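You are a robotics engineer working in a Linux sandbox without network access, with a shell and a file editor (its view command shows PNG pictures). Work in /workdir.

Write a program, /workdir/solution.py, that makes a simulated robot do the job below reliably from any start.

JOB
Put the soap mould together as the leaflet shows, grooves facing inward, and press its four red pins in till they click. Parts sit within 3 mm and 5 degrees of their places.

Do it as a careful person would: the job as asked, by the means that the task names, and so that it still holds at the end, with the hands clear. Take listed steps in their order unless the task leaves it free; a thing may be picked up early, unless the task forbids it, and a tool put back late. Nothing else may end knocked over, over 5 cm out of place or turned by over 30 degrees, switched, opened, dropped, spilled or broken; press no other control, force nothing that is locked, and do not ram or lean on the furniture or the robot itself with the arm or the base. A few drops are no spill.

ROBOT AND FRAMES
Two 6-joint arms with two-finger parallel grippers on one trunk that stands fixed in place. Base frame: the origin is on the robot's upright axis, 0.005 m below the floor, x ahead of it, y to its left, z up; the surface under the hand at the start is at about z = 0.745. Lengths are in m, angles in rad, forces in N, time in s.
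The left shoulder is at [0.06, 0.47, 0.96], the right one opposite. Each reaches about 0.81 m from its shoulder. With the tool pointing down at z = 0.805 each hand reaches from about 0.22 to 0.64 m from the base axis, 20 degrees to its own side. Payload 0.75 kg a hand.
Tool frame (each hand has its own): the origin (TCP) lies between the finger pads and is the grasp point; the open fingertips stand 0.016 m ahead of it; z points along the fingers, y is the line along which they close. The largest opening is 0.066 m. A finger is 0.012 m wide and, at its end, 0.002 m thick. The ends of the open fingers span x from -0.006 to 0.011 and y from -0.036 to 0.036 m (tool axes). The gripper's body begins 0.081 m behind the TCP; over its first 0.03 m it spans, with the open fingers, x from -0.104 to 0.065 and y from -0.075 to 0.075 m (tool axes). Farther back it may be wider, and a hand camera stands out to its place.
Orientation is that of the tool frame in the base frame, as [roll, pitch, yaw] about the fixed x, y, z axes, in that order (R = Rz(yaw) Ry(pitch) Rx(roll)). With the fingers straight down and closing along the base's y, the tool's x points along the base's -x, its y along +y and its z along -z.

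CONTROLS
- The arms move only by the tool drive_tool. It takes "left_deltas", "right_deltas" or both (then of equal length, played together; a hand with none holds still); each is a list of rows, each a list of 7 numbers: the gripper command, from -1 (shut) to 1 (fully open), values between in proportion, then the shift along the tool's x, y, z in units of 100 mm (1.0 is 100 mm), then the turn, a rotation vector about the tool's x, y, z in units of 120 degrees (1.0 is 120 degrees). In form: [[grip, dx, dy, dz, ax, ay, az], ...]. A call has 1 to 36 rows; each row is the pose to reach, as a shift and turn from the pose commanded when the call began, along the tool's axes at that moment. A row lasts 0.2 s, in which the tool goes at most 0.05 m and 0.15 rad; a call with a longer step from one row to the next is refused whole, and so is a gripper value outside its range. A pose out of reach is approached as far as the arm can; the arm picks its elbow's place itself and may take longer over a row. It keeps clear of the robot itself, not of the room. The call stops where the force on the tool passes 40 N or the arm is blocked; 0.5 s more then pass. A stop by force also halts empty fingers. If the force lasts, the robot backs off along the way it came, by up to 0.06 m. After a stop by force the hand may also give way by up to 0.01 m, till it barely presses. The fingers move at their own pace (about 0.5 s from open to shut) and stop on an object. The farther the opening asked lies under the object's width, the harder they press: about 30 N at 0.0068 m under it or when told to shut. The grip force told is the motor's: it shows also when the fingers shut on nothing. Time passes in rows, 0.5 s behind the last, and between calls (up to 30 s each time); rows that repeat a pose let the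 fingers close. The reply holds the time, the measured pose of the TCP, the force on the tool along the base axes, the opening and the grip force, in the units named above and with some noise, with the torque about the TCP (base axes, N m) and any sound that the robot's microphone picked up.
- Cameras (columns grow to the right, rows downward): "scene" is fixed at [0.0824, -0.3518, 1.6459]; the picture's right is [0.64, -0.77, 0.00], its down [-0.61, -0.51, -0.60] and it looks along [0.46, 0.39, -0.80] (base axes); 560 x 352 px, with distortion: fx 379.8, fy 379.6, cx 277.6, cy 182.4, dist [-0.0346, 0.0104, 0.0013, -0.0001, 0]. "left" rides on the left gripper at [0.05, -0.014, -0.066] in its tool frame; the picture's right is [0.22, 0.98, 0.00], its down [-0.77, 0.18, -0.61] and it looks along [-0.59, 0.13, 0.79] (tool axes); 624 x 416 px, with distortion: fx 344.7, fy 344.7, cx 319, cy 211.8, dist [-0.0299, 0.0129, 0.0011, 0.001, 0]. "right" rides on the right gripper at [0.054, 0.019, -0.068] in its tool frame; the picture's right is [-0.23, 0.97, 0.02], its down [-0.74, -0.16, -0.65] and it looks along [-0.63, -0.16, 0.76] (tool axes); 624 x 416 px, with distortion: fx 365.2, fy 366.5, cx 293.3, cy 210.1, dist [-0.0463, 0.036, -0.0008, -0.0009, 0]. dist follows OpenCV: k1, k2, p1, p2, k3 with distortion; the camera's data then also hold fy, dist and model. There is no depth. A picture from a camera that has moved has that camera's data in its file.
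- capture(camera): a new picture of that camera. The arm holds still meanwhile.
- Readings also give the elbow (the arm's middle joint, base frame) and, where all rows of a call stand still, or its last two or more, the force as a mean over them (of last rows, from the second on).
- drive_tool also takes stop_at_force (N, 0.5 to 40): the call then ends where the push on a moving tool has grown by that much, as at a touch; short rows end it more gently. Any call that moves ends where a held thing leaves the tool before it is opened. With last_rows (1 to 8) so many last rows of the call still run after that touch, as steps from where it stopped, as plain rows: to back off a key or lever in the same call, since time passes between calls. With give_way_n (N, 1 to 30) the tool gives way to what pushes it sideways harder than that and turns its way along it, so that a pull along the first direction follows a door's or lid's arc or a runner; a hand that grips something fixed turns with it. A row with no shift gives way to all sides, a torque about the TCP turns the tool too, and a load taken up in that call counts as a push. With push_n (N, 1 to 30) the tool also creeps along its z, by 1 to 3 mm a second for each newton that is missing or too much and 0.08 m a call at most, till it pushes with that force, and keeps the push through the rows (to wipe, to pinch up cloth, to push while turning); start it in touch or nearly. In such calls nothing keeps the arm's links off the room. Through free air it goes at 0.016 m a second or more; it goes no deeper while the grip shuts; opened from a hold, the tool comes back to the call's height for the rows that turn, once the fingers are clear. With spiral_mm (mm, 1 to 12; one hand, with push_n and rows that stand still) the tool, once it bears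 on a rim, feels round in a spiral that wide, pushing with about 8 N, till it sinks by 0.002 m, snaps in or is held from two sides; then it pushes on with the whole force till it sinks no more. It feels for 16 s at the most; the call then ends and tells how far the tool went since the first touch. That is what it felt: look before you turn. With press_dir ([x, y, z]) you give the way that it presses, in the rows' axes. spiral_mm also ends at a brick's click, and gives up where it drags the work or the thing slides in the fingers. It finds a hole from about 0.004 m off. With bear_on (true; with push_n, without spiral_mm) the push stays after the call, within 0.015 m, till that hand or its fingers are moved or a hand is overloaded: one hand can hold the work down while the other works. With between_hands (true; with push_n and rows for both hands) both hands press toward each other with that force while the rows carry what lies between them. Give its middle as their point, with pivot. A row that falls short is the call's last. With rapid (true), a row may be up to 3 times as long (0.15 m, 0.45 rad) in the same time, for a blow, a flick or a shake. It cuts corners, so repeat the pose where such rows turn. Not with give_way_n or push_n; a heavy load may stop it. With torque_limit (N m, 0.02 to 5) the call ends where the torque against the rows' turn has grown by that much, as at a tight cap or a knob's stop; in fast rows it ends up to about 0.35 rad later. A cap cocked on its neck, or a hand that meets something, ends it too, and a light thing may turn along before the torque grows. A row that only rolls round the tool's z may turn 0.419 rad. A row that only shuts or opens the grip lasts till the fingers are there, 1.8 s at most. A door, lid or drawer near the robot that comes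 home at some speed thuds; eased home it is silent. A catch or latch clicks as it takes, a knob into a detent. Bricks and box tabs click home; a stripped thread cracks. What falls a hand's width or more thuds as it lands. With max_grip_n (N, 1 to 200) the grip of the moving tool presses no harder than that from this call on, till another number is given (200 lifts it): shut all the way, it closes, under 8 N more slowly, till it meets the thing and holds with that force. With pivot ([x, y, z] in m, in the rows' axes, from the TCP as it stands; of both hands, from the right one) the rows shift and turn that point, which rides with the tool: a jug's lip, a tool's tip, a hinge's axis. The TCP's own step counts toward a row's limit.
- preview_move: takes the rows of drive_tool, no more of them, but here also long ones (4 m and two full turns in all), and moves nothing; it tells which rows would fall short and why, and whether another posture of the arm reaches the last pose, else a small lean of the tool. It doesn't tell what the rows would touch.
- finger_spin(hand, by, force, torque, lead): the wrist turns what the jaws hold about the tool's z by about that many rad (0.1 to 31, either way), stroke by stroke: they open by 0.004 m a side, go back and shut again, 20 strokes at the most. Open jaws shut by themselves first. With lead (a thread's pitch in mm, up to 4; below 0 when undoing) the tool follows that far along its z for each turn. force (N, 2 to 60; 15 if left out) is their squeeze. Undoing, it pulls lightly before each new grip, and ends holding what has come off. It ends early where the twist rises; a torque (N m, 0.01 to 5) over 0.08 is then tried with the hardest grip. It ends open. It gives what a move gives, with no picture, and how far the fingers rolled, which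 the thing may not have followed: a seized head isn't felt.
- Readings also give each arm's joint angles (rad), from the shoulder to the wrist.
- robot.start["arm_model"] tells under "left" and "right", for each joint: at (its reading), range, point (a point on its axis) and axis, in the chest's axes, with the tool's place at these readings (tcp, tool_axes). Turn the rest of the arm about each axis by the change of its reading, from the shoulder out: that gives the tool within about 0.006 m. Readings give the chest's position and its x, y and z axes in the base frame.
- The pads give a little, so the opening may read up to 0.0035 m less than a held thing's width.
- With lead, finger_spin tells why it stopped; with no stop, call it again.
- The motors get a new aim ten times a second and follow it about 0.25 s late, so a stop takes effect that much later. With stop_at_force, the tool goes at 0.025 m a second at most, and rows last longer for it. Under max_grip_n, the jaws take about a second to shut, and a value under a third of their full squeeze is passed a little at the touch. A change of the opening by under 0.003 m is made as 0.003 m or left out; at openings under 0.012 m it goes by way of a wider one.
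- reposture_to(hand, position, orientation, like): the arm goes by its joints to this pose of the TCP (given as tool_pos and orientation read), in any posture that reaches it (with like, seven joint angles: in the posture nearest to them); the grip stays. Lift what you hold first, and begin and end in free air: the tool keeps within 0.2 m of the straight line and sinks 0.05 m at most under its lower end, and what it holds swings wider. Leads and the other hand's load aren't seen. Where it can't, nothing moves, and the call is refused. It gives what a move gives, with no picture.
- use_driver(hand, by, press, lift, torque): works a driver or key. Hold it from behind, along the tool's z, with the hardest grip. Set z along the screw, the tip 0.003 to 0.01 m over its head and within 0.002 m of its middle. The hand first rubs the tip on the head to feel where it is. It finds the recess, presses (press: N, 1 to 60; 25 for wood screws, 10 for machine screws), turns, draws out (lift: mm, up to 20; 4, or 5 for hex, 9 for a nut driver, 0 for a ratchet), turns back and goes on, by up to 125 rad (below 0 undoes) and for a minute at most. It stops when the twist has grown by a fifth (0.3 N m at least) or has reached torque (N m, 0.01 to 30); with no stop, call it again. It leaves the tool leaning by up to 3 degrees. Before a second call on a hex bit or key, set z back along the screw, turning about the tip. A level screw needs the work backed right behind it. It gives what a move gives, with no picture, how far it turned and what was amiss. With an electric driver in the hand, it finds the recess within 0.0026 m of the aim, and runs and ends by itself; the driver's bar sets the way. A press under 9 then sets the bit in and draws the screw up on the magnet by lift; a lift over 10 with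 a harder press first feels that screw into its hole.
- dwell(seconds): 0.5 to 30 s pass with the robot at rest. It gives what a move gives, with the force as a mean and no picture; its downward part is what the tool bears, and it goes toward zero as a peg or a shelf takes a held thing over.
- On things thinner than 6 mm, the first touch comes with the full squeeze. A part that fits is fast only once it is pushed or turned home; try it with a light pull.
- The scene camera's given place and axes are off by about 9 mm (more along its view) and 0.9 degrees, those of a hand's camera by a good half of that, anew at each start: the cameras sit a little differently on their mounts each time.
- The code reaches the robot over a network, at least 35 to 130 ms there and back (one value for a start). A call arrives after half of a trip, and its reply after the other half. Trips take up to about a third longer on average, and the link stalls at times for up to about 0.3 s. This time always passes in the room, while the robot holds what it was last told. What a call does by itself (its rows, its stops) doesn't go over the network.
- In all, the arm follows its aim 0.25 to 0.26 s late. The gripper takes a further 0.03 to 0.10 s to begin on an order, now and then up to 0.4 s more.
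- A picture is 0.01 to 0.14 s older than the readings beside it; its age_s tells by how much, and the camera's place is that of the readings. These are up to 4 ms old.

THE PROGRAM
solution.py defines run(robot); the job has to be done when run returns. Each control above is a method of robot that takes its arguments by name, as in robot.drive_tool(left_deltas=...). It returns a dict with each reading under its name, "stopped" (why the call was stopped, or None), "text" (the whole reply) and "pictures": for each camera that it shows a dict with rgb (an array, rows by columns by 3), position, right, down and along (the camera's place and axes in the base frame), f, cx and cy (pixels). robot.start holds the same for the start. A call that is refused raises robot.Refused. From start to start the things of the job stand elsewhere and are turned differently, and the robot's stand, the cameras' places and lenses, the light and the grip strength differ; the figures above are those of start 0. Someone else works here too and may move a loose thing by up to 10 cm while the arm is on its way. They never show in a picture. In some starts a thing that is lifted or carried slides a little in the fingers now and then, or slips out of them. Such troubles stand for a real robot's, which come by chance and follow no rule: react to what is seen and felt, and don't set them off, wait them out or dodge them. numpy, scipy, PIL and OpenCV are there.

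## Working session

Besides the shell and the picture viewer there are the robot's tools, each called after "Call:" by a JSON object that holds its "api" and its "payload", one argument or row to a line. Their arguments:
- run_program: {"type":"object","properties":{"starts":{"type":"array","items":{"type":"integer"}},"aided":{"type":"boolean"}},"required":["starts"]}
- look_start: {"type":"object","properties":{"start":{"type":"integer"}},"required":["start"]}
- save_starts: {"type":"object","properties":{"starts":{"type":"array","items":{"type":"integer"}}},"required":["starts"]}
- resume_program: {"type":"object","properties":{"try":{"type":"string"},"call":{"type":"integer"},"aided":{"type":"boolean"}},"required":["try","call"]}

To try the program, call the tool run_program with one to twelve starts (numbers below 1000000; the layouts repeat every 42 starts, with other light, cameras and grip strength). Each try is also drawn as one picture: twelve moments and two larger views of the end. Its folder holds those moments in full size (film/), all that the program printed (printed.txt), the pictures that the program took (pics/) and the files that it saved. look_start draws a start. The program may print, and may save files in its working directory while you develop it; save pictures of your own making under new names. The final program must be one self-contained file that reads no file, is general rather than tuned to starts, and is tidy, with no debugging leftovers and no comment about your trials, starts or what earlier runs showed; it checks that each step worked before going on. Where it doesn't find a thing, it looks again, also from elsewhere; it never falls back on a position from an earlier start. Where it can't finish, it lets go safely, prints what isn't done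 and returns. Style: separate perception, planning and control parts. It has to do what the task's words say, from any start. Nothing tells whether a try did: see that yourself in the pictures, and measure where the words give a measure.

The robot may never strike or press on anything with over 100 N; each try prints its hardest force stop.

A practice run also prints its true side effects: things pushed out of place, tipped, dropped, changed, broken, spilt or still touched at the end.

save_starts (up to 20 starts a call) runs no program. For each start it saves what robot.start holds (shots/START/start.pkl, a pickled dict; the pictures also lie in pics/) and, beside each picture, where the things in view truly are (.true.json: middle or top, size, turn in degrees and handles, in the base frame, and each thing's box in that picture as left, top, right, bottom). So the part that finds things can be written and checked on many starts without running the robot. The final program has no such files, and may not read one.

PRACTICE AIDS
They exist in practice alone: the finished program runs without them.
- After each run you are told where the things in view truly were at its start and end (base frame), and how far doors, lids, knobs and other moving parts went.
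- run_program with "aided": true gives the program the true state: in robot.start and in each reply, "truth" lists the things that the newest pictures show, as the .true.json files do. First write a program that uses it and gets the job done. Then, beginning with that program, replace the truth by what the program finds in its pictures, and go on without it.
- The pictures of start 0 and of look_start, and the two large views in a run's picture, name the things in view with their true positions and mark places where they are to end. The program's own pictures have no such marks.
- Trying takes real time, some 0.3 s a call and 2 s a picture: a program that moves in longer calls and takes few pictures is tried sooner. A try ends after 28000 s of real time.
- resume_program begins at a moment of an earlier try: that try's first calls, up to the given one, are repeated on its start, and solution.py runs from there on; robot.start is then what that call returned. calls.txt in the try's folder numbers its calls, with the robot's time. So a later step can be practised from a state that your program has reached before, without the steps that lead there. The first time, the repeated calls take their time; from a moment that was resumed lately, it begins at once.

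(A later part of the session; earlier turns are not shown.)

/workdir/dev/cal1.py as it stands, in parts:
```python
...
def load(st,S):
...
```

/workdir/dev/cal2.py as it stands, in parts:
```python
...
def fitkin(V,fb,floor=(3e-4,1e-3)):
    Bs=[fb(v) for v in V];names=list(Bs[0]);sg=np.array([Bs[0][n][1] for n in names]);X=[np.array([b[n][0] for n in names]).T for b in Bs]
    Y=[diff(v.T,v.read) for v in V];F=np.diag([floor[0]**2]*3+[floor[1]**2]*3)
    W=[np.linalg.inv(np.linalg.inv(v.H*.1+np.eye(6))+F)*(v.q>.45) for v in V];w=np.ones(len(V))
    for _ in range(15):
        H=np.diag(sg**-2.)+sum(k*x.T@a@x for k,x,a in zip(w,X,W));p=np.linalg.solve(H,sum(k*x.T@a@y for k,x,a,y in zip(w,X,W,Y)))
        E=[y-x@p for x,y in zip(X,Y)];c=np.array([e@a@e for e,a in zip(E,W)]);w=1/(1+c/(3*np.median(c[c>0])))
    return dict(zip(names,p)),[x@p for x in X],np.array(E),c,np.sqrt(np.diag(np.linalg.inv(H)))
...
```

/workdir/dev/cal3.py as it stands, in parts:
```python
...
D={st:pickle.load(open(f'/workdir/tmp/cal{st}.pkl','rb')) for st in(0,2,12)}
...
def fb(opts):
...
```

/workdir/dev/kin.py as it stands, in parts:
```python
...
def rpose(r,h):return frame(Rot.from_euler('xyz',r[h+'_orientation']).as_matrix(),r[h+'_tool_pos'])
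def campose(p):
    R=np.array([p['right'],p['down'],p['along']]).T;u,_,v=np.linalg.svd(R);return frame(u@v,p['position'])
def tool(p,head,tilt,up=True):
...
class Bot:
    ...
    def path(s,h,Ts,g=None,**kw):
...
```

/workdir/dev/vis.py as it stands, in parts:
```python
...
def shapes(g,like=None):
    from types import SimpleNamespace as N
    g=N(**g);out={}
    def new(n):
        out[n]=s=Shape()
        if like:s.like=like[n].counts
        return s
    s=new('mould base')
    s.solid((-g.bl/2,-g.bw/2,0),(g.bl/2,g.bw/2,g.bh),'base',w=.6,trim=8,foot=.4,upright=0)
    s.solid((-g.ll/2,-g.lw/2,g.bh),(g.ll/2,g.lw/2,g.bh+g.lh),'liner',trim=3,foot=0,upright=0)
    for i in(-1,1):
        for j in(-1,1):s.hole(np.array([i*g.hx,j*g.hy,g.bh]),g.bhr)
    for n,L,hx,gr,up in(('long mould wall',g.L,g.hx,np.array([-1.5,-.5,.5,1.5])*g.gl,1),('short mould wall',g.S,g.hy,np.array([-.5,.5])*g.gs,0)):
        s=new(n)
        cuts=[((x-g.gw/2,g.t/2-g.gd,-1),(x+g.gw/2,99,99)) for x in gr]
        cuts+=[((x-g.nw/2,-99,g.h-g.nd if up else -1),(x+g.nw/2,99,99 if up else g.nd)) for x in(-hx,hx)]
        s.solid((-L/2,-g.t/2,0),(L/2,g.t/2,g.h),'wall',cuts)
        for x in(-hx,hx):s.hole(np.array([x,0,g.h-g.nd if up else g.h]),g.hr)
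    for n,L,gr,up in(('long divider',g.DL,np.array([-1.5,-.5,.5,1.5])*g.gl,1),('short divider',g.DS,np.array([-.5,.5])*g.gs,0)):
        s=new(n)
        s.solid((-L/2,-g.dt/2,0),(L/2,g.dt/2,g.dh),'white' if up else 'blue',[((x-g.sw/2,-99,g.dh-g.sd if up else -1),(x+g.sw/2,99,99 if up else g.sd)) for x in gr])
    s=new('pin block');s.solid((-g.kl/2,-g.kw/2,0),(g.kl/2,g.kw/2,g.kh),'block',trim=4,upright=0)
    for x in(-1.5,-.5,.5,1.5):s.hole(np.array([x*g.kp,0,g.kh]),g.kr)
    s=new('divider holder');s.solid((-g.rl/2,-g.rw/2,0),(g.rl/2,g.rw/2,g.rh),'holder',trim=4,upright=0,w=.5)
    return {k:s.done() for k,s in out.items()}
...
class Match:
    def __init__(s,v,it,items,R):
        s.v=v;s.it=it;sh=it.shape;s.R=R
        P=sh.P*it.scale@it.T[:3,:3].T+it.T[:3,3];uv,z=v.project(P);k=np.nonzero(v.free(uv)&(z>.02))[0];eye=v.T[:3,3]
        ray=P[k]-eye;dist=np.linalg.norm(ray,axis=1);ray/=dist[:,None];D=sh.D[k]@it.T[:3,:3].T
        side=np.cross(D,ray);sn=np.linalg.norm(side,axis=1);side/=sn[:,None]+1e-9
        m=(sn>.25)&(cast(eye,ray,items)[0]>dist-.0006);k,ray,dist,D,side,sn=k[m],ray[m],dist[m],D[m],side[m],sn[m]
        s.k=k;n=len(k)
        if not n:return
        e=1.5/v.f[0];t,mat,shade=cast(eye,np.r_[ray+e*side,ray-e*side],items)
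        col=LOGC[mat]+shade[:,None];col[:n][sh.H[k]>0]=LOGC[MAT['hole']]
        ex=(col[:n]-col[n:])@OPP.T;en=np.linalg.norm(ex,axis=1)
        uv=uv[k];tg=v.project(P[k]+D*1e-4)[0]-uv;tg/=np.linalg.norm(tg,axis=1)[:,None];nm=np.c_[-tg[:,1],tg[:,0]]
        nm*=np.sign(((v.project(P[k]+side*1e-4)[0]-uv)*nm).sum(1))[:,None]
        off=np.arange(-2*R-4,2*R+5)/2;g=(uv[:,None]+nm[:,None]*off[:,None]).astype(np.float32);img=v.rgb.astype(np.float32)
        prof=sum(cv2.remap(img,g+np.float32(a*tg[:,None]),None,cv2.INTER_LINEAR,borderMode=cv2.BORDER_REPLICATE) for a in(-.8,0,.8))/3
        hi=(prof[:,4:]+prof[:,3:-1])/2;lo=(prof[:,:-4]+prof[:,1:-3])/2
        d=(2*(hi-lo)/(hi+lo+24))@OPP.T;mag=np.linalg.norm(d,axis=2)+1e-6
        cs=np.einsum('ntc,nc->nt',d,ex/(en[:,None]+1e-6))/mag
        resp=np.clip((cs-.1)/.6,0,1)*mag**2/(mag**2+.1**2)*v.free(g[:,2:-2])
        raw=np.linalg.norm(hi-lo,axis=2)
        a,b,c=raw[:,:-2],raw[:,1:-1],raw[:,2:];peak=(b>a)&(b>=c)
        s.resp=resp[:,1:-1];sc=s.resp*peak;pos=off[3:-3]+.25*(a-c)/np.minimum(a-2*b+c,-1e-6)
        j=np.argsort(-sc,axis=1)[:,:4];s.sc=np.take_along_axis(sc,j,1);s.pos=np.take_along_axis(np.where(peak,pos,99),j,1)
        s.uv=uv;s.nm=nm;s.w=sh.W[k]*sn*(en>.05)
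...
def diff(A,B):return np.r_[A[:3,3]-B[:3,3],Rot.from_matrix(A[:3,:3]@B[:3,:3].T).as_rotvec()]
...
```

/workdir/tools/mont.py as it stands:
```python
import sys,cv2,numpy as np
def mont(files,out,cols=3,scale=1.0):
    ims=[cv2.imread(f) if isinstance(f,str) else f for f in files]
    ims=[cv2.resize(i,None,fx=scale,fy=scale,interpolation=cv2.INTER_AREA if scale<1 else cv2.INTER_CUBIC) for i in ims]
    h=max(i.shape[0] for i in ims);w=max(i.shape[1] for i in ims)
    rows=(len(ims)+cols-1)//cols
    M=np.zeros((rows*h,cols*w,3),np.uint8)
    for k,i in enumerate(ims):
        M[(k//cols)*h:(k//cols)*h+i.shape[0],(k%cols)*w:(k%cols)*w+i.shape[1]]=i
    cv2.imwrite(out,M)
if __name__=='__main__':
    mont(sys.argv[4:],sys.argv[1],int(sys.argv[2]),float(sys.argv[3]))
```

View /workdir/tmp/m.png

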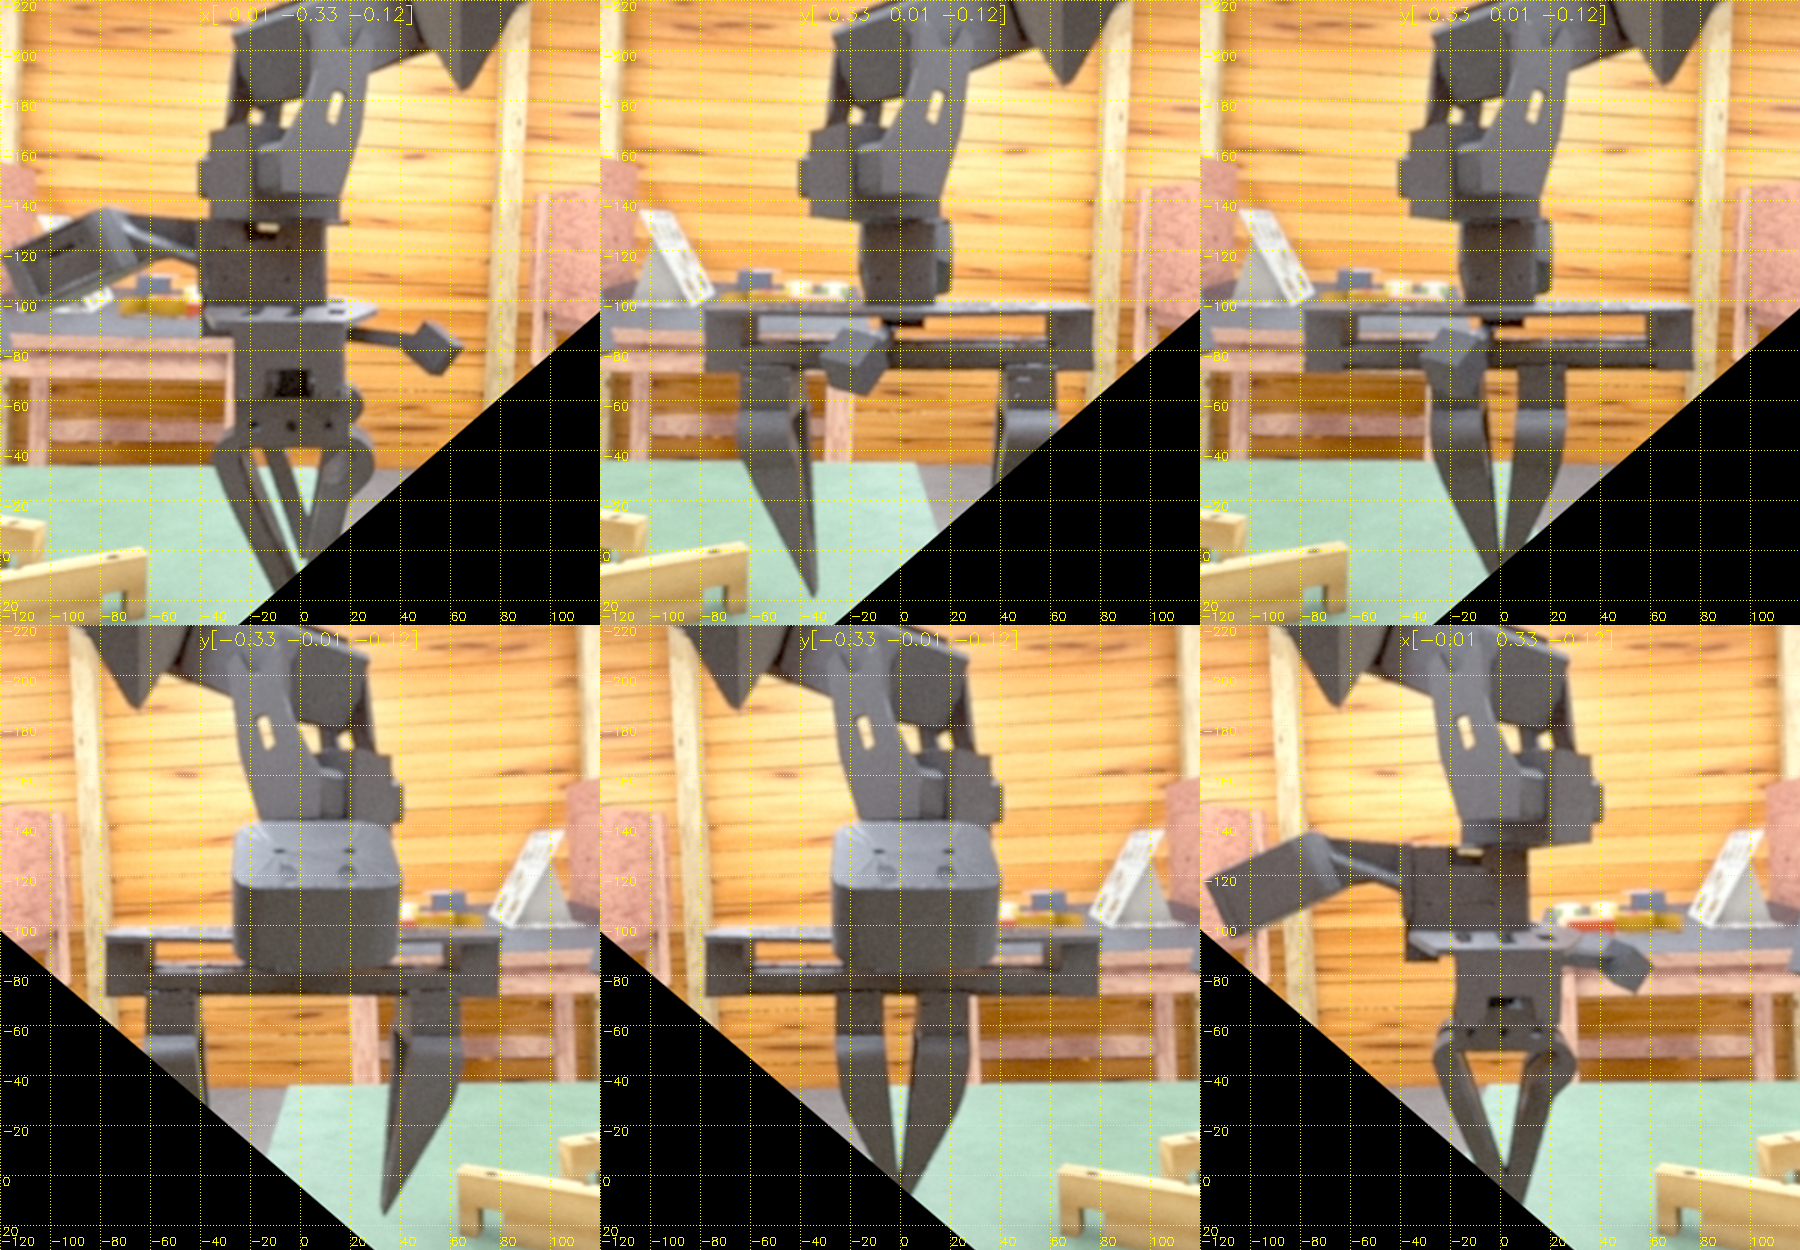

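```bash
cd /workdir
mkdir -p src; cat > src/a_geometry.py <<'E'
"""Assembles the soap mould: long walls, short walls, pins, long dividers, short dividers.

Both arms are first calibrated on pictures of the mould's base. One hand then carries each part,
by way of the table or of the other hand where reach demands it, while the free hand's camera
watches it into its place.

Sections: geometry, models, perception, planning, control, and the job itself.
"""
import itertools
from dataclasses import dataclass

import cv2
import numpy as np
from scipy.optimize import least_squares
from scipy.spatial.transform import Rotation

MM = 1e-3
DEG = np.pi / 180
SIDES = ("left", "right")


class Setback(Exception):
    """A step did not work out; the caller may look again and retry."""


# ==================================================================================================
# Geometry: poses are 4 x 4 matrices; a twist is a shift and a rotation vector along the base axes
# ==================================================================================================

def frame(rotation=np.eye(3), position=(0, 0, 0)):
    rotation, position = np.asarray(rotation), np.asarray(position)
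    pose = np.zeros(np.broadcast_shapes(rotation.shape[:-2], position.shape[:-1]) + (4, 4))
    pose[..., :3, :3], pose[..., :3, 3], pose[..., 3, 3] = rotation, position, 1
    return pose


def shift(x=0.0, y=0.0, z=0.0):
    return frame(position=np.stack(np.broadcast_arrays(x, y, z), -1))


def turn(axis, angle):
    i, j = {"x": (1, 2), "y": (2, 0), "z": (0, 1)}[axis]
    pose = np.zeros(np.shape(angle) + (4, 4)) + np.eye(4)
    pose[..., i, i] = pose[..., j, j] = np.cos(angle)
    pose[..., j, i], pose[..., i, j] = np.sin(angle), -np.sin(angle)
    return pose


def inverse(pose):
    back = np.swapaxes(pose[..., :3, :3], -1, -2)
    return frame(back, -(back @ pose[..., :3, 3:])[..., 0])


def apply(pose, points):
    """Points (n x 3, or a single one) carried by a pose or by each of a stack of poses."""
    points = np.asarray(points, float)
    if points.ndim == 1:
        return pose[..., :3, :3] @ points + pose[..., :3, 3]
    return points @ np.swapaxes(pose[..., :3, :3], -1, -2) + pose[..., None, :3, 3]


def nudge(pose, twist):
    """The pose shifted, and turned about its own origin, by a twist."""
    twist = np.asarray(twist, float)
    spin = Rotation.from_rotvec(twist[..., 3:]).as_matrix()
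    return frame(spin @ pose[..., :3, :3], pose[..., :3, 3] + twist[..., :3])


def offset(pose, origin):
    """The twist that nudges origin to pose."""
    spin = Rotation.from_matrix(pose[..., :3, :3] @ np.swapaxes(origin[..., :3, :3], -1, -2))
    return np.concatenate([pose[..., :3, 3] - origin[..., :3, 3], spin.as_rotvec()], -1)


def length(vectors):
    return np.linalg.norm(vectors, axis=-1)


def unit(vectors):
    return vectors / (length(vectors)[..., None] + 1e-12)


def grid(*axes):
    """All combinations of the given values, one to a row."""
    return np.stack(np.meshgrid(*axes, indexing="ij"), -1).reshape(-1, len(axes))


def span(reach, step):
    """Evenly spaced values from -reach to reach, with 0 among them."""
    count = int(round(reach / step))
    return np.arange(-count, count + 1) * step


def yaw_of(pose):
    return np.arctan2(pose[..., 1, 0], pose[..., 0, 0])


def box_distance(points, low, high):
    """Signed distance of points from an axis-aligned box."""
    beyond = np.maximum(low - points, points - high)
    x, y, z = beyond[..., 0], beyond[..., 1], beyond[..., 2]
    outside = np.sqrt(np.maximum(x, 0) ** 2 + np.maximum(y, 0) ** 2 + np.maximum(z, 0) ** 2)
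    return outside + np.minimum(np.maximum(np.maximum(x, y), z), 0)


def box_entry(origin, rays, low, high):
    """How far rays go till they enter an axis-aligned box (inf if never), and the same per axis."""
    a, b = (low - origin) / rays, (high - origin) / rays
    near, far = np.minimum(a, b), np.maximum(a, b)
    enter = np.maximum(np.maximum(near[..., 0], near[..., 1]), near[..., 2])
    leave = np.minimum(np.minimum(far[..., 0], far[..., 1]), far[..., 2])
    return np.where((enter < leave) & (leave > 0), enter, np.inf), near
E
cat > src/b_robot.py <<'E'
# ==================================================================================================
# Models: the arms and hands
# ==================================================================================================

SHOULDER = {"left": (0.06, 0.47, 0.96), "right": (0.06, -0.47, 0.96)}
UPPER_ARM, ELBOW_CRANK, FOREARM, WRIST_TO_TCP = 0.30585, 0.19595, 0.3, 0.1998
JOINT_LOW = np.array([-1.9, -1.0, 0.5, -2.4, 0.28, -2.97])  # well off the ends and singularities
JOINT_HIGH = np.array([1.9, 1.17, 2.6, 2.4, 2.12, 2.97])
FINGERTIP = 0.016  # ahead of the TCP
FULL_OPENING = 0.066

# Expected size of the errors that calibration finds: joint zeros, shoulder mount, camera mount.
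ERROR_SPREAD = np.array([0.012] * 3 + [0.035] * 3 + [0.005, 0.005, 0.002, 0.004, 0.004]
                        + [0.005] * 3 + [0.005] * 3)

# Cross-sections of a finger: z, half width, inner face, outer face (from the edge of the opening).
FINGER = np.array([[16, 6, 0, 2.5], [0, 12, 1, 11], [-20, 20, 2.5, 21], [-42, 29, 4, 29],
                   [-55, 28, 5, 28], [-62, 20, 5, 27], [-73, 20, 5, 27]]) * MM
# Balls (x, y, z, radius) round the gripper's rail, its motor, the wrist and the spare camera.
HAND_BALLS = np.array(
    [[x, y, -85, 19] for x in (-14, 12) for y in (-62, -37, -12, 12, 37, 62)]
    + [[-14, 0, -116, 32], [0, 0, -155, 42], [0, 0, -200, 40], [-55, 0, -125, 18]]
    + [[x, y, z, 17] for x, z in ((-103, -112), (-82, -121)) for y in (-11, 11)]) * MM


def link_frames(joints):
    """The frames of the six joints and of the TCP, from the shoulder."""
    q = np.moveaxis(np.asarray(joints), -1, 0)
    steps = (turn("z", q[0]), turn("y", q[1] + ELBOW_CRANK),
             shift(z=UPPER_ARM) @ turn("y", q[2] - ELBOW_CRANK), shift(z=FOREARM) @ turn("z", q[3]),
             turn("y", q[4]), turn("z", q[5]), shift(z=WRIST_TO_TCP))
    return list(itertools.accumulate(steps, np.matmul))


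def solve_joints(tcp):
    """Elbow-up joint angles for TCP poses from the shoulder; the arm is straight where too short."""
    wrist = tcp[..., :3, 3] - WRIST_TO_TCP * tcp[..., :3, 2]
    x, y, z = np.moveaxis(wrist, -1, 0)
    cosine = (x * x + y * y + z * z - UPPER_ARM ** 2 - FOREARM ** 2) / (2 * UPPER_ARM * FOREARM)
    waist, bend = np.arctan2(y, x), np.arccos(np.clip(cosine, -1, 1))
    lean = (np.arctan2(np.hypot(x, y), z)
            - np.arctan2(FOREARM * np.sin(bend), UPPER_ARM + FOREARM * np.cos(bend)))
    rest = turn("y", -lean - bend) @ turn("z", -waist) @ tcp
    return np.stack([waist, lean - ELBOW_CRANK, bend + ELBOW_CRANK,
                     np.arctan2(rest[..., 1, 2], rest[..., 0, 2]),
                     np.arccos(np.clip(rest[..., 2, 2], -1, 1)),
                     np.arctan2(rest[..., 2, 1], -rest[..., 2, 0])], -1)


def joint_margin(joints):
    """How far the tightest joint lies inside its working range."""
    return np.minimum(joints - JOINT_LOW, JOINT_HIGH - joints).min(-1)


def finger_points(opening, heights):
    """Points on the edges of the two fingers (2 x n x 3) at these heights along the tool's z."""
    half, inner, outer = (np.interp(-heights, -FINGER[:, 0], FINGER[:, k]) for k in (1, 2, 3))
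    points = np.concatenate([np.c_[x, y + opening / 2, heights]
                             for x in (-half, half) for y in (inner, outer)])
    return np.array([points, points * [1, -1, 1]])


class Arm:
    """What is known of one arm: its calibration and its present posture."""

    def __init__(self, side, eye):
        self.side = side
        self.nominal_eye = eye
        self.joints = np.zeros(6)
        self.opening = FULL_OPENING
        self.set_errors(np.zeros(len(ERROR_SPREAD)))

    def set_errors(self, errors):
        self.errors = errors
        self.mount = nudge(shift(*SHOULDER[self.side]), np.r_[errors[6:11], 0])
        self.eye = nudge(self.nominal_eye, errors[11:])

    def tool(self, joints=None):
        """Where the TCP truly is at these joint readings."""
        joints = self.joints if joints is None else joints
        return self.mount @ link_frames(joints + self.errors[:6])[-1]

    def camera(self, joints=None):
        return self.tool(joints) @ self.eye

    def solve(self, tool):
        return solve_joints(inverse(self.mount) @ tool) - self.errors[:6]

    def jacobian(self, point):
        """The twist (6 x 6, about a point) that each joint gives in the present posture."""
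        links = self.mount @ np.array(link_frames(self.joints + self.errors[:6])[:6])
        axes = links[range(6), :3, [2, 1, 1, 2, 1, 2]]
        return np.c_[np.cross(axes, point - links[:, :3, 3]), axes].T

    def hand_balls(self, opening):
        """Balls (x, y, z, radius) round the hand, in the tool's frame; the fingers' come first."""
        tips = finger_points(opening, np.array([16, 10, 4, -4, -13, -23, -33, -44]) * MM)
        camera = np.r_[apply(self.eye, [0, 0, -0.012]), 0.016]
        return np.vstack([np.pad(tips.reshape(-1, 3), ((0, 0), (0, 1))), camera, HAND_BALLS])

    def balls(self, joints=None, opening=None):
        """Centres and radii of coarse balls round the whole arm, in one posture or in many."""
        joints = self.joints if joints is None else joints
        opening = self.opening if opening is None else opening
        fingers = np.array([[0, 4, 9, 9], [0, 9, -8, 16], [-10, 15, -34, 20], [10, 15, -34, 20],
                            [0, 16, -58, 26]]) * MM + [0, opening / 2, 0, 0]
        body = self.hand_balls(opening)
        hand = np.vstack([fingers, fingers * [1, -1, 1, 1], body[body[:, 3] > 0]])
        links = link_frames(joints + self.errors[:6])
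        forearm = np.outer(np.linspace(0, 0.85 * FOREARM, 7), [0, 0, 1])
        centres = np.concatenate([apply(self.mount @ links[-1], hand[:, :3]),
                                  apply(self.mount @ links[2], forearm)], -2)
        return centres, np.r_[hand[:, 3], [0.045] * len(forearm)]
E
cat > src/c_parts.py <<'E'
# ==================================================================================================
# Models: the kit. Measures are in mm; all of them scale together by a factor that is measured.
# A flat part has x along it, z up and its origin under its middle; a wall's grooves face +y.
# A pin has its origin at its point and z toward its head.
# ==================================================================================================

BOARD, LINER = (287.4, 222.3, 16.75), (212.0, 148.6, 3.9)
CORNER_X, CORNER_Y = 114.0, 82.3  # the pins' holes
WALL_THICKNESS, WALL_HEIGHT = 15.3, 41.8
NOTCH_WIDTH, NOTCH_DEPTH = 17.15, 21.5
GROOVE_WIDTH, GROOVE_DEPTH = 4.4, 3.83
LONG_GROOVES, SHORT_GROOVES = (-64.5, -21.5, 21.5, 64.5), (-25.4, 25.4)
DIVIDER_THICKNESS, DIVIDER_HEIGHT, SLOT_WIDTH, SLOT_DEPTH = 3.0, 36.9, 3.6, 19.3
PIN_LENGTH, PIN_RADIUS, HEAD_LENGTH, HEAD_RADIUS = 70.0, 3.35, 18.3, 9.55
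BLOCK, HOLDER = (172.3, 34.3, 32.0), (176.3, 95.6, 18.6)
HOLDER_PITCH, HOLDER_FLOOR = 28.75, 9.0

COLOURS = {"mat": (95, 140, 105), "wall": (230, 170, 105), "board": (185, 128, 90),
           "white": (235, 235, 232), "blue": (95, 160, 215), "red": (220, 50, 60),
           "steel": (190, 185, 180), "block": (125, 90, 70), "holder": (80, 60, 52),
           "hole": (45, 30, 20)}
MATERIAL = {name: index for index, name in enumerate(COLOURS)}
UNPAINTED = -1


def edge_samples(points, tangents, weight, paint=UNPAINTED):
    """Rows of point, tangent, weight, and the material that is known to lie on the left."""
    rows = np.empty((len(points), 8))
    rows[:, :3], rows[:, 3:6], rows[:, 6], rows[:, 7] = points * MM, tangents, weight, paint
    return rows


def circle(count):
    """Radial and tangential unit vectors round the z axis."""
    spokes = turn("z", np.arange(count) * 2 * np.pi / count)
    return spokes[:, :3, 0], spokes[:, :3, 1]


class Shape:
    """A rigid shape: boxes that fill it, and sample points on its edges."""

    def __init__(self):
        self.boxes = np.empty((0, 2, 3))
        self.materials = np.empty(0, int)
        self.samples = np.empty((0, 8))

    def outline(self, eye):
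        """The edge samples that may show from this point of view."""
        return self.samples

    def add_box(self, low, high, material):
        self.boxes = np.concatenate([self.boxes, np.array([[low, high]]) * MM])
        self.materials = np.append(self.materials, MATERIAL[material])
        self.low, self.high = self.boxes[:, 0].min(0), self.boxes[:, 1].max(0)

    def add_edge(self, start, end, weight, trim):
        size, along = length(end - start), unit(end - start)
        trim = min(trim, size / 2)
        count = max(1, round((size - 2 * trim) / (1.2 if size < 6 else 2 if size < 20 else 4)))
        places = trim + (np.arange(count) + 0.5) / count * (size - 2 * trim)
        self.samples = np.r_[self.samples, edge_samples(start + np.outer(places, along), along, weight)]

    def add_holes(self, centres, radius):
        radial, tangent = circle(14)
        rims = [edge_samples(c + radius * radial, tangent, 1.5, MATERIAL["hole"]) for c in centres]
        self.samples = np.vstack([self.samples, *rims])
        return self

    def add_solid(self, size, material, cuts=(), floor=0.0, trim=1.0, top=1.0, foot=0.3, upright=1.0):
        """A block less some box-shaped cuts; top, foot and upright weigh its kinds of edges."""
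        low = np.array([-size[0] / 2, -size[1] / 2, floor])
        bounds = np.clip(np.reshape([(low, low + size), *cuts], (-1, 3)), low, low + size)
        planes = [np.unique(column) for column in bounds.T]
        middles = np.stack(np.meshgrid(*[(p[1:] + p[:-1]) / 2 for p in planes], indexing="ij"), -1)
        filled = np.ones(middles.shape[:3], bool)
        for cut_low, cut_high in cuts:
            filled &= ~((middles > cut_low) & (middles < cut_high)).all(-1)
        for i, layer in enumerate(filled):
            j, k = np.nonzero(layer)
            self.add_box((planes[0][i], planes[1][j.min()], planes[2][k.min()]),
                         (planes[0][i + 1], planes[1][j.max() + 1], planes[2][k.max() + 1]), material)
        for axis in range(3):
            cells = np.moveaxis(np.pad(filled, 1), axis, 2).astype(int)
            convex = cells[1:, 1:] + cells[:-1, 1:] + cells[1:, :-1] + cells[:-1, :-1] == 1
            ends = np.argwhere(np.diff(convex, axis=2))
            ends = np.insert(ends[:, :2], axis, ends[:, 2], axis=1)
            for start, end in np.stack([planes[k][ends[:, k]] for k in range(3)], -1).reshape(-1, 2, 3):
                weight = upright if axis == 2 else foot if start[2] == floor else top
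                if weight:
                    self.add_edge(start, end, weight, trim)
        return self


class PinShape(Shape):
    """A round pin, whose outline depends on the point of view."""

    def __init__(self):
        super().__init__()
        neck, head = PIN_LENGTH - HEAD_LENGTH, 0.95 * HEAD_RADIUS
        self.add_box((-PIN_RADIUS, -PIN_RADIUS, 0), (PIN_RADIUS, PIN_RADIUS, neck), "steel")
        self.add_box((-head, -head, neck), (head, head, PIN_LENGTH), "red")

    def outline(self, eye):
        eye, neck, up = eye / MM, PIN_LENGTH - HEAD_LENGTH, np.array([0, 0, 1.0])
        facing = unit(eye * [1, 1, 0])
        rows = []
        for sign in (-1, 1):
            aside = sign * np.cross(up, facing)
            shaft = PIN_RADIUS * aside + np.outer(np.arange(6, neck - 1, 1.5), up)
            to_head, rays = (neck + HEAD_LENGTH / 2) * up - shaft, unit(eye - shaft)
            clear = length(np.cross(to_head, rays)) > 1.3 * HEAD_RADIUS
            rows.append(edge_samples(shaft[clear], sign * up, 1.0, MATERIAL["steel"]))
            flank = HEAD_RADIUS * aside + np.outer(np.arange(neck + 3, PIN_LENGTH - 3, 1.2), up)
            rows.append(edge_samples(flank, sign * up, 1.0, MATERIAL["red"]))
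        radial, tangent = circle(32)
        for height, sign in ((neck + 0.7, -1), (PIN_LENGTH - 1.0, 1)):
            rim = (HEAD_RADIUS - 0.9) * radial + height * up
            cap_shows = sign * (eye[2] - height) > 0
            shows = (radial @ facing) * (-1 if cap_shows else 1) > 0.5
            if sign < 0:
                shows &= np.abs(radial @ facing) < 0.9
            rows.append(edge_samples(rim[shows], tangent[shows] * sign * (1 if cap_shows else -1),
                                     0.7, MATERIAL["red"]))
        return np.vstack(rows)


def wall_shape(size, corner, grooves, notch_up):
    cuts = [((x - GROOVE_WIDTH / 2, WALL_THICKNESS / 2 - GROOVE_DEPTH, -1),
             (x + GROOVE_WIDTH / 2, 99, 99)) for x in grooves]
    bottom, top = (WALL_HEIGHT - NOTCH_DEPTH, 99) if notch_up else (-1, NOTCH_DEPTH)
    cuts += [((x - NOTCH_WIDTH / 2, -99, bottom), (x + NOTCH_WIDTH / 2, 99, top))
             for x in (-corner, corner)]
    shape = Shape().add_solid((size, WALL_THICKNESS, WALL_HEIGHT), "wall", cuts)
    return shape.add_holes(grid((-corner, corner), [0], [bottom if notch_up else WALL_HEIGHT]), 4.3)


def divider_shape(size, material, slots, slots_up):
    bottom, top = (DIVIDER_HEIGHT - SLOT_DEPTH, 99) if slots_up else (-1, SLOT_DEPTH)
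    cuts = [((x - SLOT_WIDTH / 2, -99, bottom), (x + SLOT_WIDTH / 2, 99, top)) for x in slots]
    return Shape().add_solid((size, DIVIDER_THICKNESS, DIVIDER_HEIGHT), material, cuts)


SHAPES = {
    "base": Shape().add_solid(BOARD, "board", trim=8, top=0.6, foot=0.25, upright=0)
                   .add_solid(LINER, "white", floor=BOARD[2], trim=3, foot=0, upright=0)
                   .add_holes(grid((-CORNER_X, CORNER_X), (-CORNER_Y, CORNER_Y), [BOARD[2]]), 4.0),
    "long wall": wall_shape(270.0, CORNER_X, LONG_GROOVES, True),
    "short wall": wall_shape(206.5, CORNER_Y, SHORT_GROOVES, False),
    "long divider": divider_shape(218.2, "white", LONG_GROOVES, True),
    "short divider": divider_shape(154.9, "blue", SHORT_GROOVES, False),
    "pin": PinShape(),
    "block": Shape().add_solid(BLOCK, "block", trim=4, upright=0)
                    .add_holes(grid(LONG_GROOVES, [0], [BLOCK[2]]), 4.15),
    "holder": Shape().add_solid(HOLDER, "holder", trim=4, top=0.5, foot=0.15, upright=0),
}


def seat(x, y, z, degrees=0):
    return shift(x * MM, y * MM, z * MM) @ turn("z", degrees * DEG)


# Where the parts belong on the base, in the leaflet's order. The base's +y points away from the robot.
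SEATS = {
    "long wall": [seat(0, CORNER_Y, BOARD[2], 180), seat(0, -CORNER_Y, BOARD[2])],
    "short wall": [seat(CORNER_X, 0, BOARD[2], 90), seat(-CORNER_X, 0, BOARD[2], -90)],
    "pin": [seat(x, y, BOARD[2] + WALL_HEIGHT + HEAD_LENGTH - PIN_LENGTH)
            for y in (CORNER_Y, -CORNER_Y) for x in (-CORNER_X, CORNER_X)],
    "long divider": [seat(0, y, BOARD[2] + LINER[2]) for y in SHORT_GROOVES[::-1]],
    "short divider": [seat(x, 0, BOARD[2] + LINER[2], 90) for x in LONG_GROOVES],
}


class Part:
    """One thing on the table, where it is believed to be."""

    def __init__(self, kind, pose, scale):
        self.kind, self.pose, self.scale = kind, pose, scale
        self.seat = None  # its index in SEATS once it is in the mould

    @property
    def shape(self):
        return SHAPES[self.kind]

    @property
    def size(self):
        return (self.shape.high - self.shape.low) * self.scale

    @property
    def middle(self):
        return apply(self.pose, [0, 0, self.size[2] / 2])

    def balls(self):
        """Balls (x, y, z, radius) that roughly fill the part, in its own frame."""
        x, y, z = self.size
        if self.kind == "pin":
            shaft = [[0, 0, h, PIN_RADIUS] for h in range(3, 52, 8)]
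            head = [0, 0, PIN_LENGTH - HEAD_LENGTH / 2, HEAD_RADIUS]
            return np.array(shaft + [head]) * MM * self.scale
        radius = min(y, z) / 2
        rows = [np.linspace(radius, side - radius, int((side - 2 * radius) / 0.014 + 1.9))
                for side in (x, y, z)]
        return grid(*rows, [radius]) - [x / 2, y / 2, 0, 0]

    def distance(self, points):
        """Signed distance of points from the part, leaving out its notches and grooves."""
        local = apply(inverse(self.pose), points) / self.scale
        shape = self.shape
        boxes = shape.boxes if len(shape.boxes) <= 2 else [(shape.low, shape.high)]
        return np.minimum.reduce([box_distance(local, *box) for box in boxes]) * self.scale
E
cat > src/d_vision.py <<'E'
# ==================================================================================================
# Perception: fitting the models' edges to pictures
# ==================================================================================================

# Log colour to brightness, red against green, and yellow against blue.
OPPONENT = np.array([[1 / 3, 1 / 3, 1 / 3], [1.2, -1.2, 0], [0.5, 0.5, -1]], np.float32)
# Passes of a fit: how many pixels to search across each edge, and the shrinking match widths.
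FINE = ((5, (2, 1.5, 1)), (3, (1, 0.8, 0.8)))
WIDE = ((12, (6, 5, 4, 3, 2)),) + FINE
CAMERA_SLACK = (0.6 * MM, 0.002)  # how far a calibrated camera may be from where it is reckoned


def tone(rgb):
    return np.log(np.asarray(rgb, np.float32) + 12) @ OPPONENT.T


TONES = tone(list(COLOURS.values()))


def spread(position, angle):
    """Covariance of a twist that is equally unsure in all directions."""
    return np.diag([position ** 2] * 3 + [angle ** 2] * 3)


def flat_spread(position, yaw, height=0.05 * MM, tilt=1e-4):
    """Covariance of the twist of a thing that stands on a level surface."""
    return np.diag(np.square([position, position, height, tilt, tilt, yaw]))


def camera_pose(picture):
    axes = np.array([picture["right"], picture["down"], picture["along"]]).T
    return frame(Rotation.from_matrix(axes).as_matrix(), picture["position"])


class View:
    """A picture with its camera's pose and a mask of where the robot hides the table."""

    def __init__(self, picture, arms, arm=None):
        self.rgb = np.ascontiguousarray(picture["rgb"], np.uint8)
        self.focal = np.array([picture["f"], picture.get("fy", picture["f"])])
        self.centre = np.array([picture["cx"], picture["cy"]])
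        self.distortion = np.array(picture.get("dist", np.zeros(5)))
        self.arm = arm
        self.joints = arm.joints if arm else None
        self.pose = self.reckoned = arm.camera() if arm else camera_pose(picture)
        self.hidden = np.zeros(self.rgb.shape[:2], np.uint8)
        for each in arms:
            self.hide(each)
        self.hidden = cv2.dilate(self.hidden, np.ones((7, 7), np.uint8))
        self.hidden[:2] = self.hidden[-2:] = self.hidden[:, :2] = self.hidden[:, -2:] = 1

    def hide(self, arm):
        for finger in finger_points(arm.opening, np.linspace(FINGER[0, 0], FINGER[-1, 0], 40)):
            pixels, depth = self.project(apply(arm.tool(), finger))
            if (depth > 0.004).sum() > 2:
                hull = cv2.convexHull(np.round(pixels[depth > 0.004]).astype(np.int32))
                cv2.fillConvexPoly(self.hidden, hull, 1)
                if arm is self.arm:
                    cv2.polylines(self.hidden, [hull], True, 1, 9)
        if arm is not self.arm:
            centres, radii = arm.balls()
            body = apply(inverse(arm.tool()), centres)[:, 2] < -0.065
            for pixel, depth, radius in zip(*self.project(centres[body]), radii[body]):
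                if depth > radius:
                    size = 1.1 * radius * self.focal[0] / depth
                    cv2.circle(self.hidden, (int(pixel[0]), int(pixel[1])), int(size), 1, -1)

    def pixels(self, local):
        """Where points given in the camera's frame fall in the picture."""
        depth = np.maximum(local[..., 2], 1e-3)
        x, y = local[..., 0] / depth, local[..., 1] / depth
        k1, k2, p1, p2, k3 = self.distortion
        r = np.minimum(x * x + y * y, 1.8)
        gain, near = 1 + r * (k1 + r * (k2 + r * k3)), r < 1.8
        bent = np.stack([x * gain + near * (2 * p1 * x * y + p2 * (r + 2 * x * x)),
                         y * gain + near * (p1 * (r + 2 * y * y) + 2 * p2 * x * y)], -1)
        return bent * self.focal + self.centre

    def project(self, points):
        local = (points - self.pose[:3, 3]) @ self.pose[:3, :3]
        return self.pixels(local), local[..., 2]

    def shows(self, pixels):
        rows, columns = self.hidden.shape
        u = np.clip(pixels[..., 0] + 0.5, 0, columns - 1).astype(int)
        v = np.clip(pixels[..., 1] + 0.5, 0, rows - 1).astype(int)
        return self.hidden[v, u] == 0

    def colours(self, pixels):
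        return cv2.remap(self.rgb, pixels.astype(np.float32), None, cv2.INTER_LINEAR,
                         borderMode=cv2.BORDER_REPLICATE).astype(np.float32)


def cast_rays(eye, rays, parts):
    """How far each ray goes till it meets a part, and the tone expected there."""
    reach, tones = np.full(len(rays), np.inf), np.tile(TONES[MATERIAL["mat"]], (len(rays), 1))
    for part in parts:
        shape, axes = part.shape, part.pose[:3, :3]
        origin, local = (eye - part.pose[:3, 3]) @ axes / part.scale, rays @ axes / part.scale + 1e-12
        near = np.nonzero(box_entry(origin, local, shape.low, shape.high)[0] < reach)[0]
        if not len(near):
            continue
        entry, by_axis = box_entry(origin, local[near, None], shape.boxes[:, 0], shape.boxes[:, 1])
        first = np.nonzero(entry.min(1) < reach[near])[0]
        box, hit = entry[first].argmin(1), near[first]
        reach[hit], axis = entry[first, box], by_axis[first, box].argmax(1)
        level = origin[axis] + local[hit, axis] * reach[hit]
        recessed = (level > shape.low[axis] + 1e-4) & (level < shape.high[axis] - 1e-4)
        tones[hit] = TONES[shape.materials[box]]
        tones[hit, 0] -= (np.abs(axes[2, axis]) < 0.6) * (0.5 + 0.35 * recessed)
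    return reach, tones


class Trace:
    """A part's visible edge samples in one view, with the picture's edges found across them."""

    def __init__(self, view, part, scene, radius):
        self.view, self.part, self.radius = view, part, radius
        eye = view.pose[:3, 3]
        blockers = [p for p in scene if p is not part] + ([] if part.kind == "pin" else [part])
        rows = part.shape.outline(apply(inverse(part.pose), eye) / part.scale)
        points = apply(part.pose, rows[:, :3] * part.scale)
        pixels, depth = view.project(points)
        tangents, rays = rows[:, 3:6] @ part.pose[:3, :3].T, unit(points - eye)
        across = np.cross(tangents, rays)
        keep = np.nonzero(view.shows(pixels) & (depth > 0.02) & (length(across) > 0.25))[0]
        if len(keep):
            keep = keep[cast_rays(eye, rays[keep], blockers)[0] > length(points[keep] - eye) - 0.6 * MM]
        self.count = len(keep)
        if not self.count:
            return
        rows, points, rays, across = rows[keep], points[keep], rays[keep], across[keep]
        aside = unit(across) * 1.5 / view.focal[0]
        left, right = np.split(cast_rays(eye, np.r_[rays + aside, rays - aside], blockers)[1], 2)
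        paint = rows[:, 7].astype(int)
        left[paint != UNPAINTED] = TONES[paint[paint != UNPAINTED]]
        self.local, self.origin = rows[:, :3], pixels[keep]
        self.weight = rows[:, 6] * length(across) * (length(left - right) > 0.05)
        along = unit(view.project(points + 1e-4 * tangents[keep])[0] - self.origin)
        self.normal = np.c_[along[:, 1], -along[:, 0]]
        self.find_edges(along, unit(left - right), paint == MATERIAL["steel"])

    def find_edges(self, along, expected, mirroring):
        """Rates colour steps across each sample by how well they agree with the expected step."""
        steps = span(self.radius + 2, 0.5)
        line = self.origin[:, None] + self.normal[:, None] * steps[:, None]
        profile = sum(self.view.colours(line + k * along[:, None]) for k in (-0.8, 0, 0.8)) / 3
        after, before = (profile[:, 4:] + profile[:, 3:-1]) / 2, (profile[:, :-4] + profile[:, 1:-3]) / 2
        change = (2 * (after - before) / (after + before + 24)) @ OPPONENT.T
        size = length(change) + 1e-6
        agreement = np.clip((np.einsum("ntc,nc->nt", change, expected) / size - 0.1) / 0.6, 0, 1)
        agreement[mirroring] = np.maximum(agreement[mirroring], 0.4)
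        response = agreement * size ** 2 / (size ** 2 + 0.01) * self.view.shows(line[:, 2:-2])
        self.response = response[:, 1:-1]
        slope = length(after - before)
        a, b, c = slope[:, :-2], slope[:, 1:-1], slope[:, 2:]
        peak = (b > a) & (b >= c)
        place = np.where(peak, steps[3:-3] + 0.25 * (a - c) / np.minimum(a - 2 * b + c, -1e-6), 999)
        best = np.argsort(-self.response * peak, axis=1)[:, :4]
        self.strength = np.take_along_axis(self.response * peak, best, 1)
        self.place = np.take_along_axis(place, best, 1)

    def match(self, width):
        """Pairs each sample with an edge; gives the misses in pixels and how much each counts."""
        view = self.view
        self.points = apply(self.part.pose, self.local * self.part.scale)
        pixels, depth = view.project(self.points)
        misses = ((pixels - self.origin) * self.normal).sum(1)[:, None] - self.place
        belief = self.strength * np.exp(-0.5 * np.minimum((misses / width) ** 2, 60))
        best = np.arange(self.count), belief.argmax(1)
        slant = (self.points - view.pose[:3, 3]) @ view.pose[:3, :2] / depth[:, None]
        pull = np.c_[self.normal, -(self.normal * slant).sum(1)] * (view.focal[0] / depth)[:, None]
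        self.pull = pull @ view.pose[:3, :3].T
        return misses[best], self.weight * belief[best] ** 2 / (belief.sum(1) + 0.05)

    def slopes(self, pivot):
        """How the last misses change when the part moves by a twist about the pivot."""
        return np.c_[self.pull, np.cross(self.points - pivot, self.pull)]


def trace_all(views, parts, scene, radius):
    traces = (Trace(view, part, scene, radius) for view in views for part in parts)
    return [trace for trace in traces if trace.count]


@dataclass
class Fit:
    """How well the pictures bear out a fit."""
    traces: list
    information: np.ndarray  # from the pictures alone, on the twists of the groups, then the views

    def evidence(self, *parts):
        """The weight of the edge samples that were found, and of all that should show."""
        traces = [t for t in self.traces if not parts or t.part in parts]
        return sum(t.match(1.0)[1].sum() for t in traces), sum(t.weight.sum() for t in traces)

    def quality(self, *parts):
        found, expected = self.evidence(*parts)
        return found / (expected + 5)


def fit(views, scene, groups=(), fixed=(), passes=FINE, slack=CAMERA_SLACK):
    """Adjusts the views' poses and those of some groups of parts until the edges agree.

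    A group is a list of parts that move as one, with the covariance of its first part's twist.
    The fixed parts only serve to place the cameras; the scene's parts may hide others.
    """
    slot = {part: k for k, (parts, _) in enumerate(groups) for part in parts}
    movers = [parts[0] for parts, _ in groups] + list(views)
    homes = [parts[0].pose for parts, _ in groups] + [view.reckoned for view in views]
    priors = np.linalg.inv([covariance for _, covariance in groups] + [spread(*slack)] * len(views))
    blocks = np.arange(6 * len(movers)).reshape(-1, 6)
    for radius, widths in passes:
        traces = trace_all(views, [*slot, *fixed], scene, radius)
        for width in widths:
            normal, push = np.zeros((blocks.size, blocks.size)), np.zeros(blocks.size)
            for trace in traces:
                miss, weight = trace.match(width)
                slopes, block = -trace.slopes(trace.view.pose[:3, 3]), blocks[movers.index(trace.view)]
                if trace.part in slot:
                    k = slot[trace.part]
                    slopes, block = np.c_[slopes, trace.slopes(movers[k].pose[:3, 3])], np.r_[block, blocks[k]]
                weighted = slopes.T * weight / width ** 2
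                normal[np.ix_(block, block)] += weighted @ slopes
                push[block] -= weighted @ miss
            information = normal.copy()
            strays = offset(np.array([mover.pose for mover in movers]), np.array(homes))
            for block, prior, stray in zip(blocks, priors, strays):
                normal[np.ix_(block, block)] += prior
                push[block] -= prior @ stray
            twists = np.linalg.solve(normal, push).reshape(-1, 6)
            for (parts, _), twist in zip(groups, twists):
                move_together(parts, nudge(parts[0].pose, twist))
            for view, twist in zip(views, twists[len(groups):]):
                view.pose = nudge(view.pose, twist)
    return Fit(traces, information)


def move_together(parts, pose):
    """Gives the first part this pose, and carries the others along."""
    motion = pose @ inverse(parts[0].pose)
    for part in parts[1:]:
        part.pose = motion @ part.pose
    parts[0].pose = pose


def best_twist(views, parts, scene, twists, pivot, radius, blur=2):
    """Of many small twists of some parts about a pivot, the one that lays most edges on edges."""
    traces = trace_all(views, parts, scene, radius)
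    if not traces:
        return np.zeros(6)
    for trace in traces:
        trace.match(1.0)
    slopes = np.concatenate([trace.slopes(pivot) for trace in traces])
    response = np.concatenate([trace.response * trace.weight[:, None] for trace in traces])
    stride = 1 + len(slopes) * len(twists) // 4_000_000
    slopes, response = slopes[::stride], response[::stride].astype(np.float32)
    response = cv2.GaussianBlur(cv2.dilate(response, np.ones((1, 2 * blur + 1))), (4 * blur + 1, 1), blur)
    response[:, [0, -1]] = 0
    column = np.clip(2 * (twists @ slopes.T + radius) + 0.5, 0, response.shape[1] - 1).astype(np.int16)
    return twists[response[np.arange(len(slopes)), column].sum(1).argmax()]
E
cat > dev/t_mask.py <<'E'
import sys,pickle,glob;sys.path[:0]=['/workdir/dev','/workdir/tools']
import cal3,kin
from mont import mont
exec(''.join(open(f).read() for f in sorted(glob.glob('/workdir/src/[a-d]_*.py'))))
ims=[]
for st in(0,12):
  L=pickle.load(open(f'/workdir/runs/004_start{st}/log.pkl','rb'))
  for h in SIDES:
    p=cal3.fitkin([v for v in cal3.D[st][2] if v.h==h],lambda v:{k:x for k,x in cal3.fb('base')(v).items() if k[0]!='g'},(1.5e-4,5e-4))[0]
    a=Arm(h,L['eye'][h]);a.set_errors(np.array([p[k] for k in'o0 o1 o2 o3 o4 o5 bp0 bp1 bp2 br0 br1 ep0 ep1 ep2 er0 er1 er2'.split()]))
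    S=[s for s in L['shots'] if s['tag']=='fingers' and s['cam']==h]
    for s in(S[5],S[2],S[3]):
        a.joints=kin.ik(h,kin.rpose(s['r'],h));a.opening=s['r'][h+'_opening'];v=View(s['pic'],[a],a)
        im=v.rgb[:,:,::-1].copy();cv2.drawContours(im,cv2.findContours(v.hidden,cv2.RETR_LIST,1)[0],-1,(0,255,255));ims.append(im)
        for u in v.project(apply(a.tool(),finger_points(a.opening,np.array([.016,0])).reshape(-1,3)))[0]:cv2.circle(im,(int(u[0]),int(u[1])),2,(0,0,255),-1)
mont(ims[:9],'/workdir/tmp/m.png',3,.8)
for st in cal3.D:
    G,items,V=cal3.D[st];z=[i.T[2,3] for i in items if 'base' in i.name][0]
    print([(round((i.T[2,3]-z)*1e3/i.scale,1),round(np.degrees(i.T[2,1]),1)) for i in items if i.name.endswith('divider')])
E
export OPENBLAS_NUM_THREADS=1; cd dev; python3 t_mask.py
```

```text
[(np.float64(8.9), np.float64(-0.3)), (np.float64(9.0), np.float64(-0.1)), (np.float64(8.8), np.float64(0.1)), (np.float64(8.7), np.float64(0.0)), (np.float64(8.3), np.float64(-0.0)), (np.float64(7.6), np.float64(-0.8))]
[(np.float64(8.7), np.float64(0.3)), (np.float64(8.8), np.float64(-0.2)), (np.float64(8.6), np.float64(0.2)), (np.float64(8.6), np.float64(0.4)), (np.float64(8.4), np.float64(0.6)), (np.float64(8.1), np.float64(0.5))]
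[(np.float64(9.0), np.float64(-0.3)), (np.float64(9.3), np.float64(-0.1)), (np.float64(8.9), np.float64(0.3)), (np.float64(8.8), np.float64(0.3)), (np.float64(8.6), np.float64(0.3)), (np.float64(7.6), np.float64(-0.6))]
```

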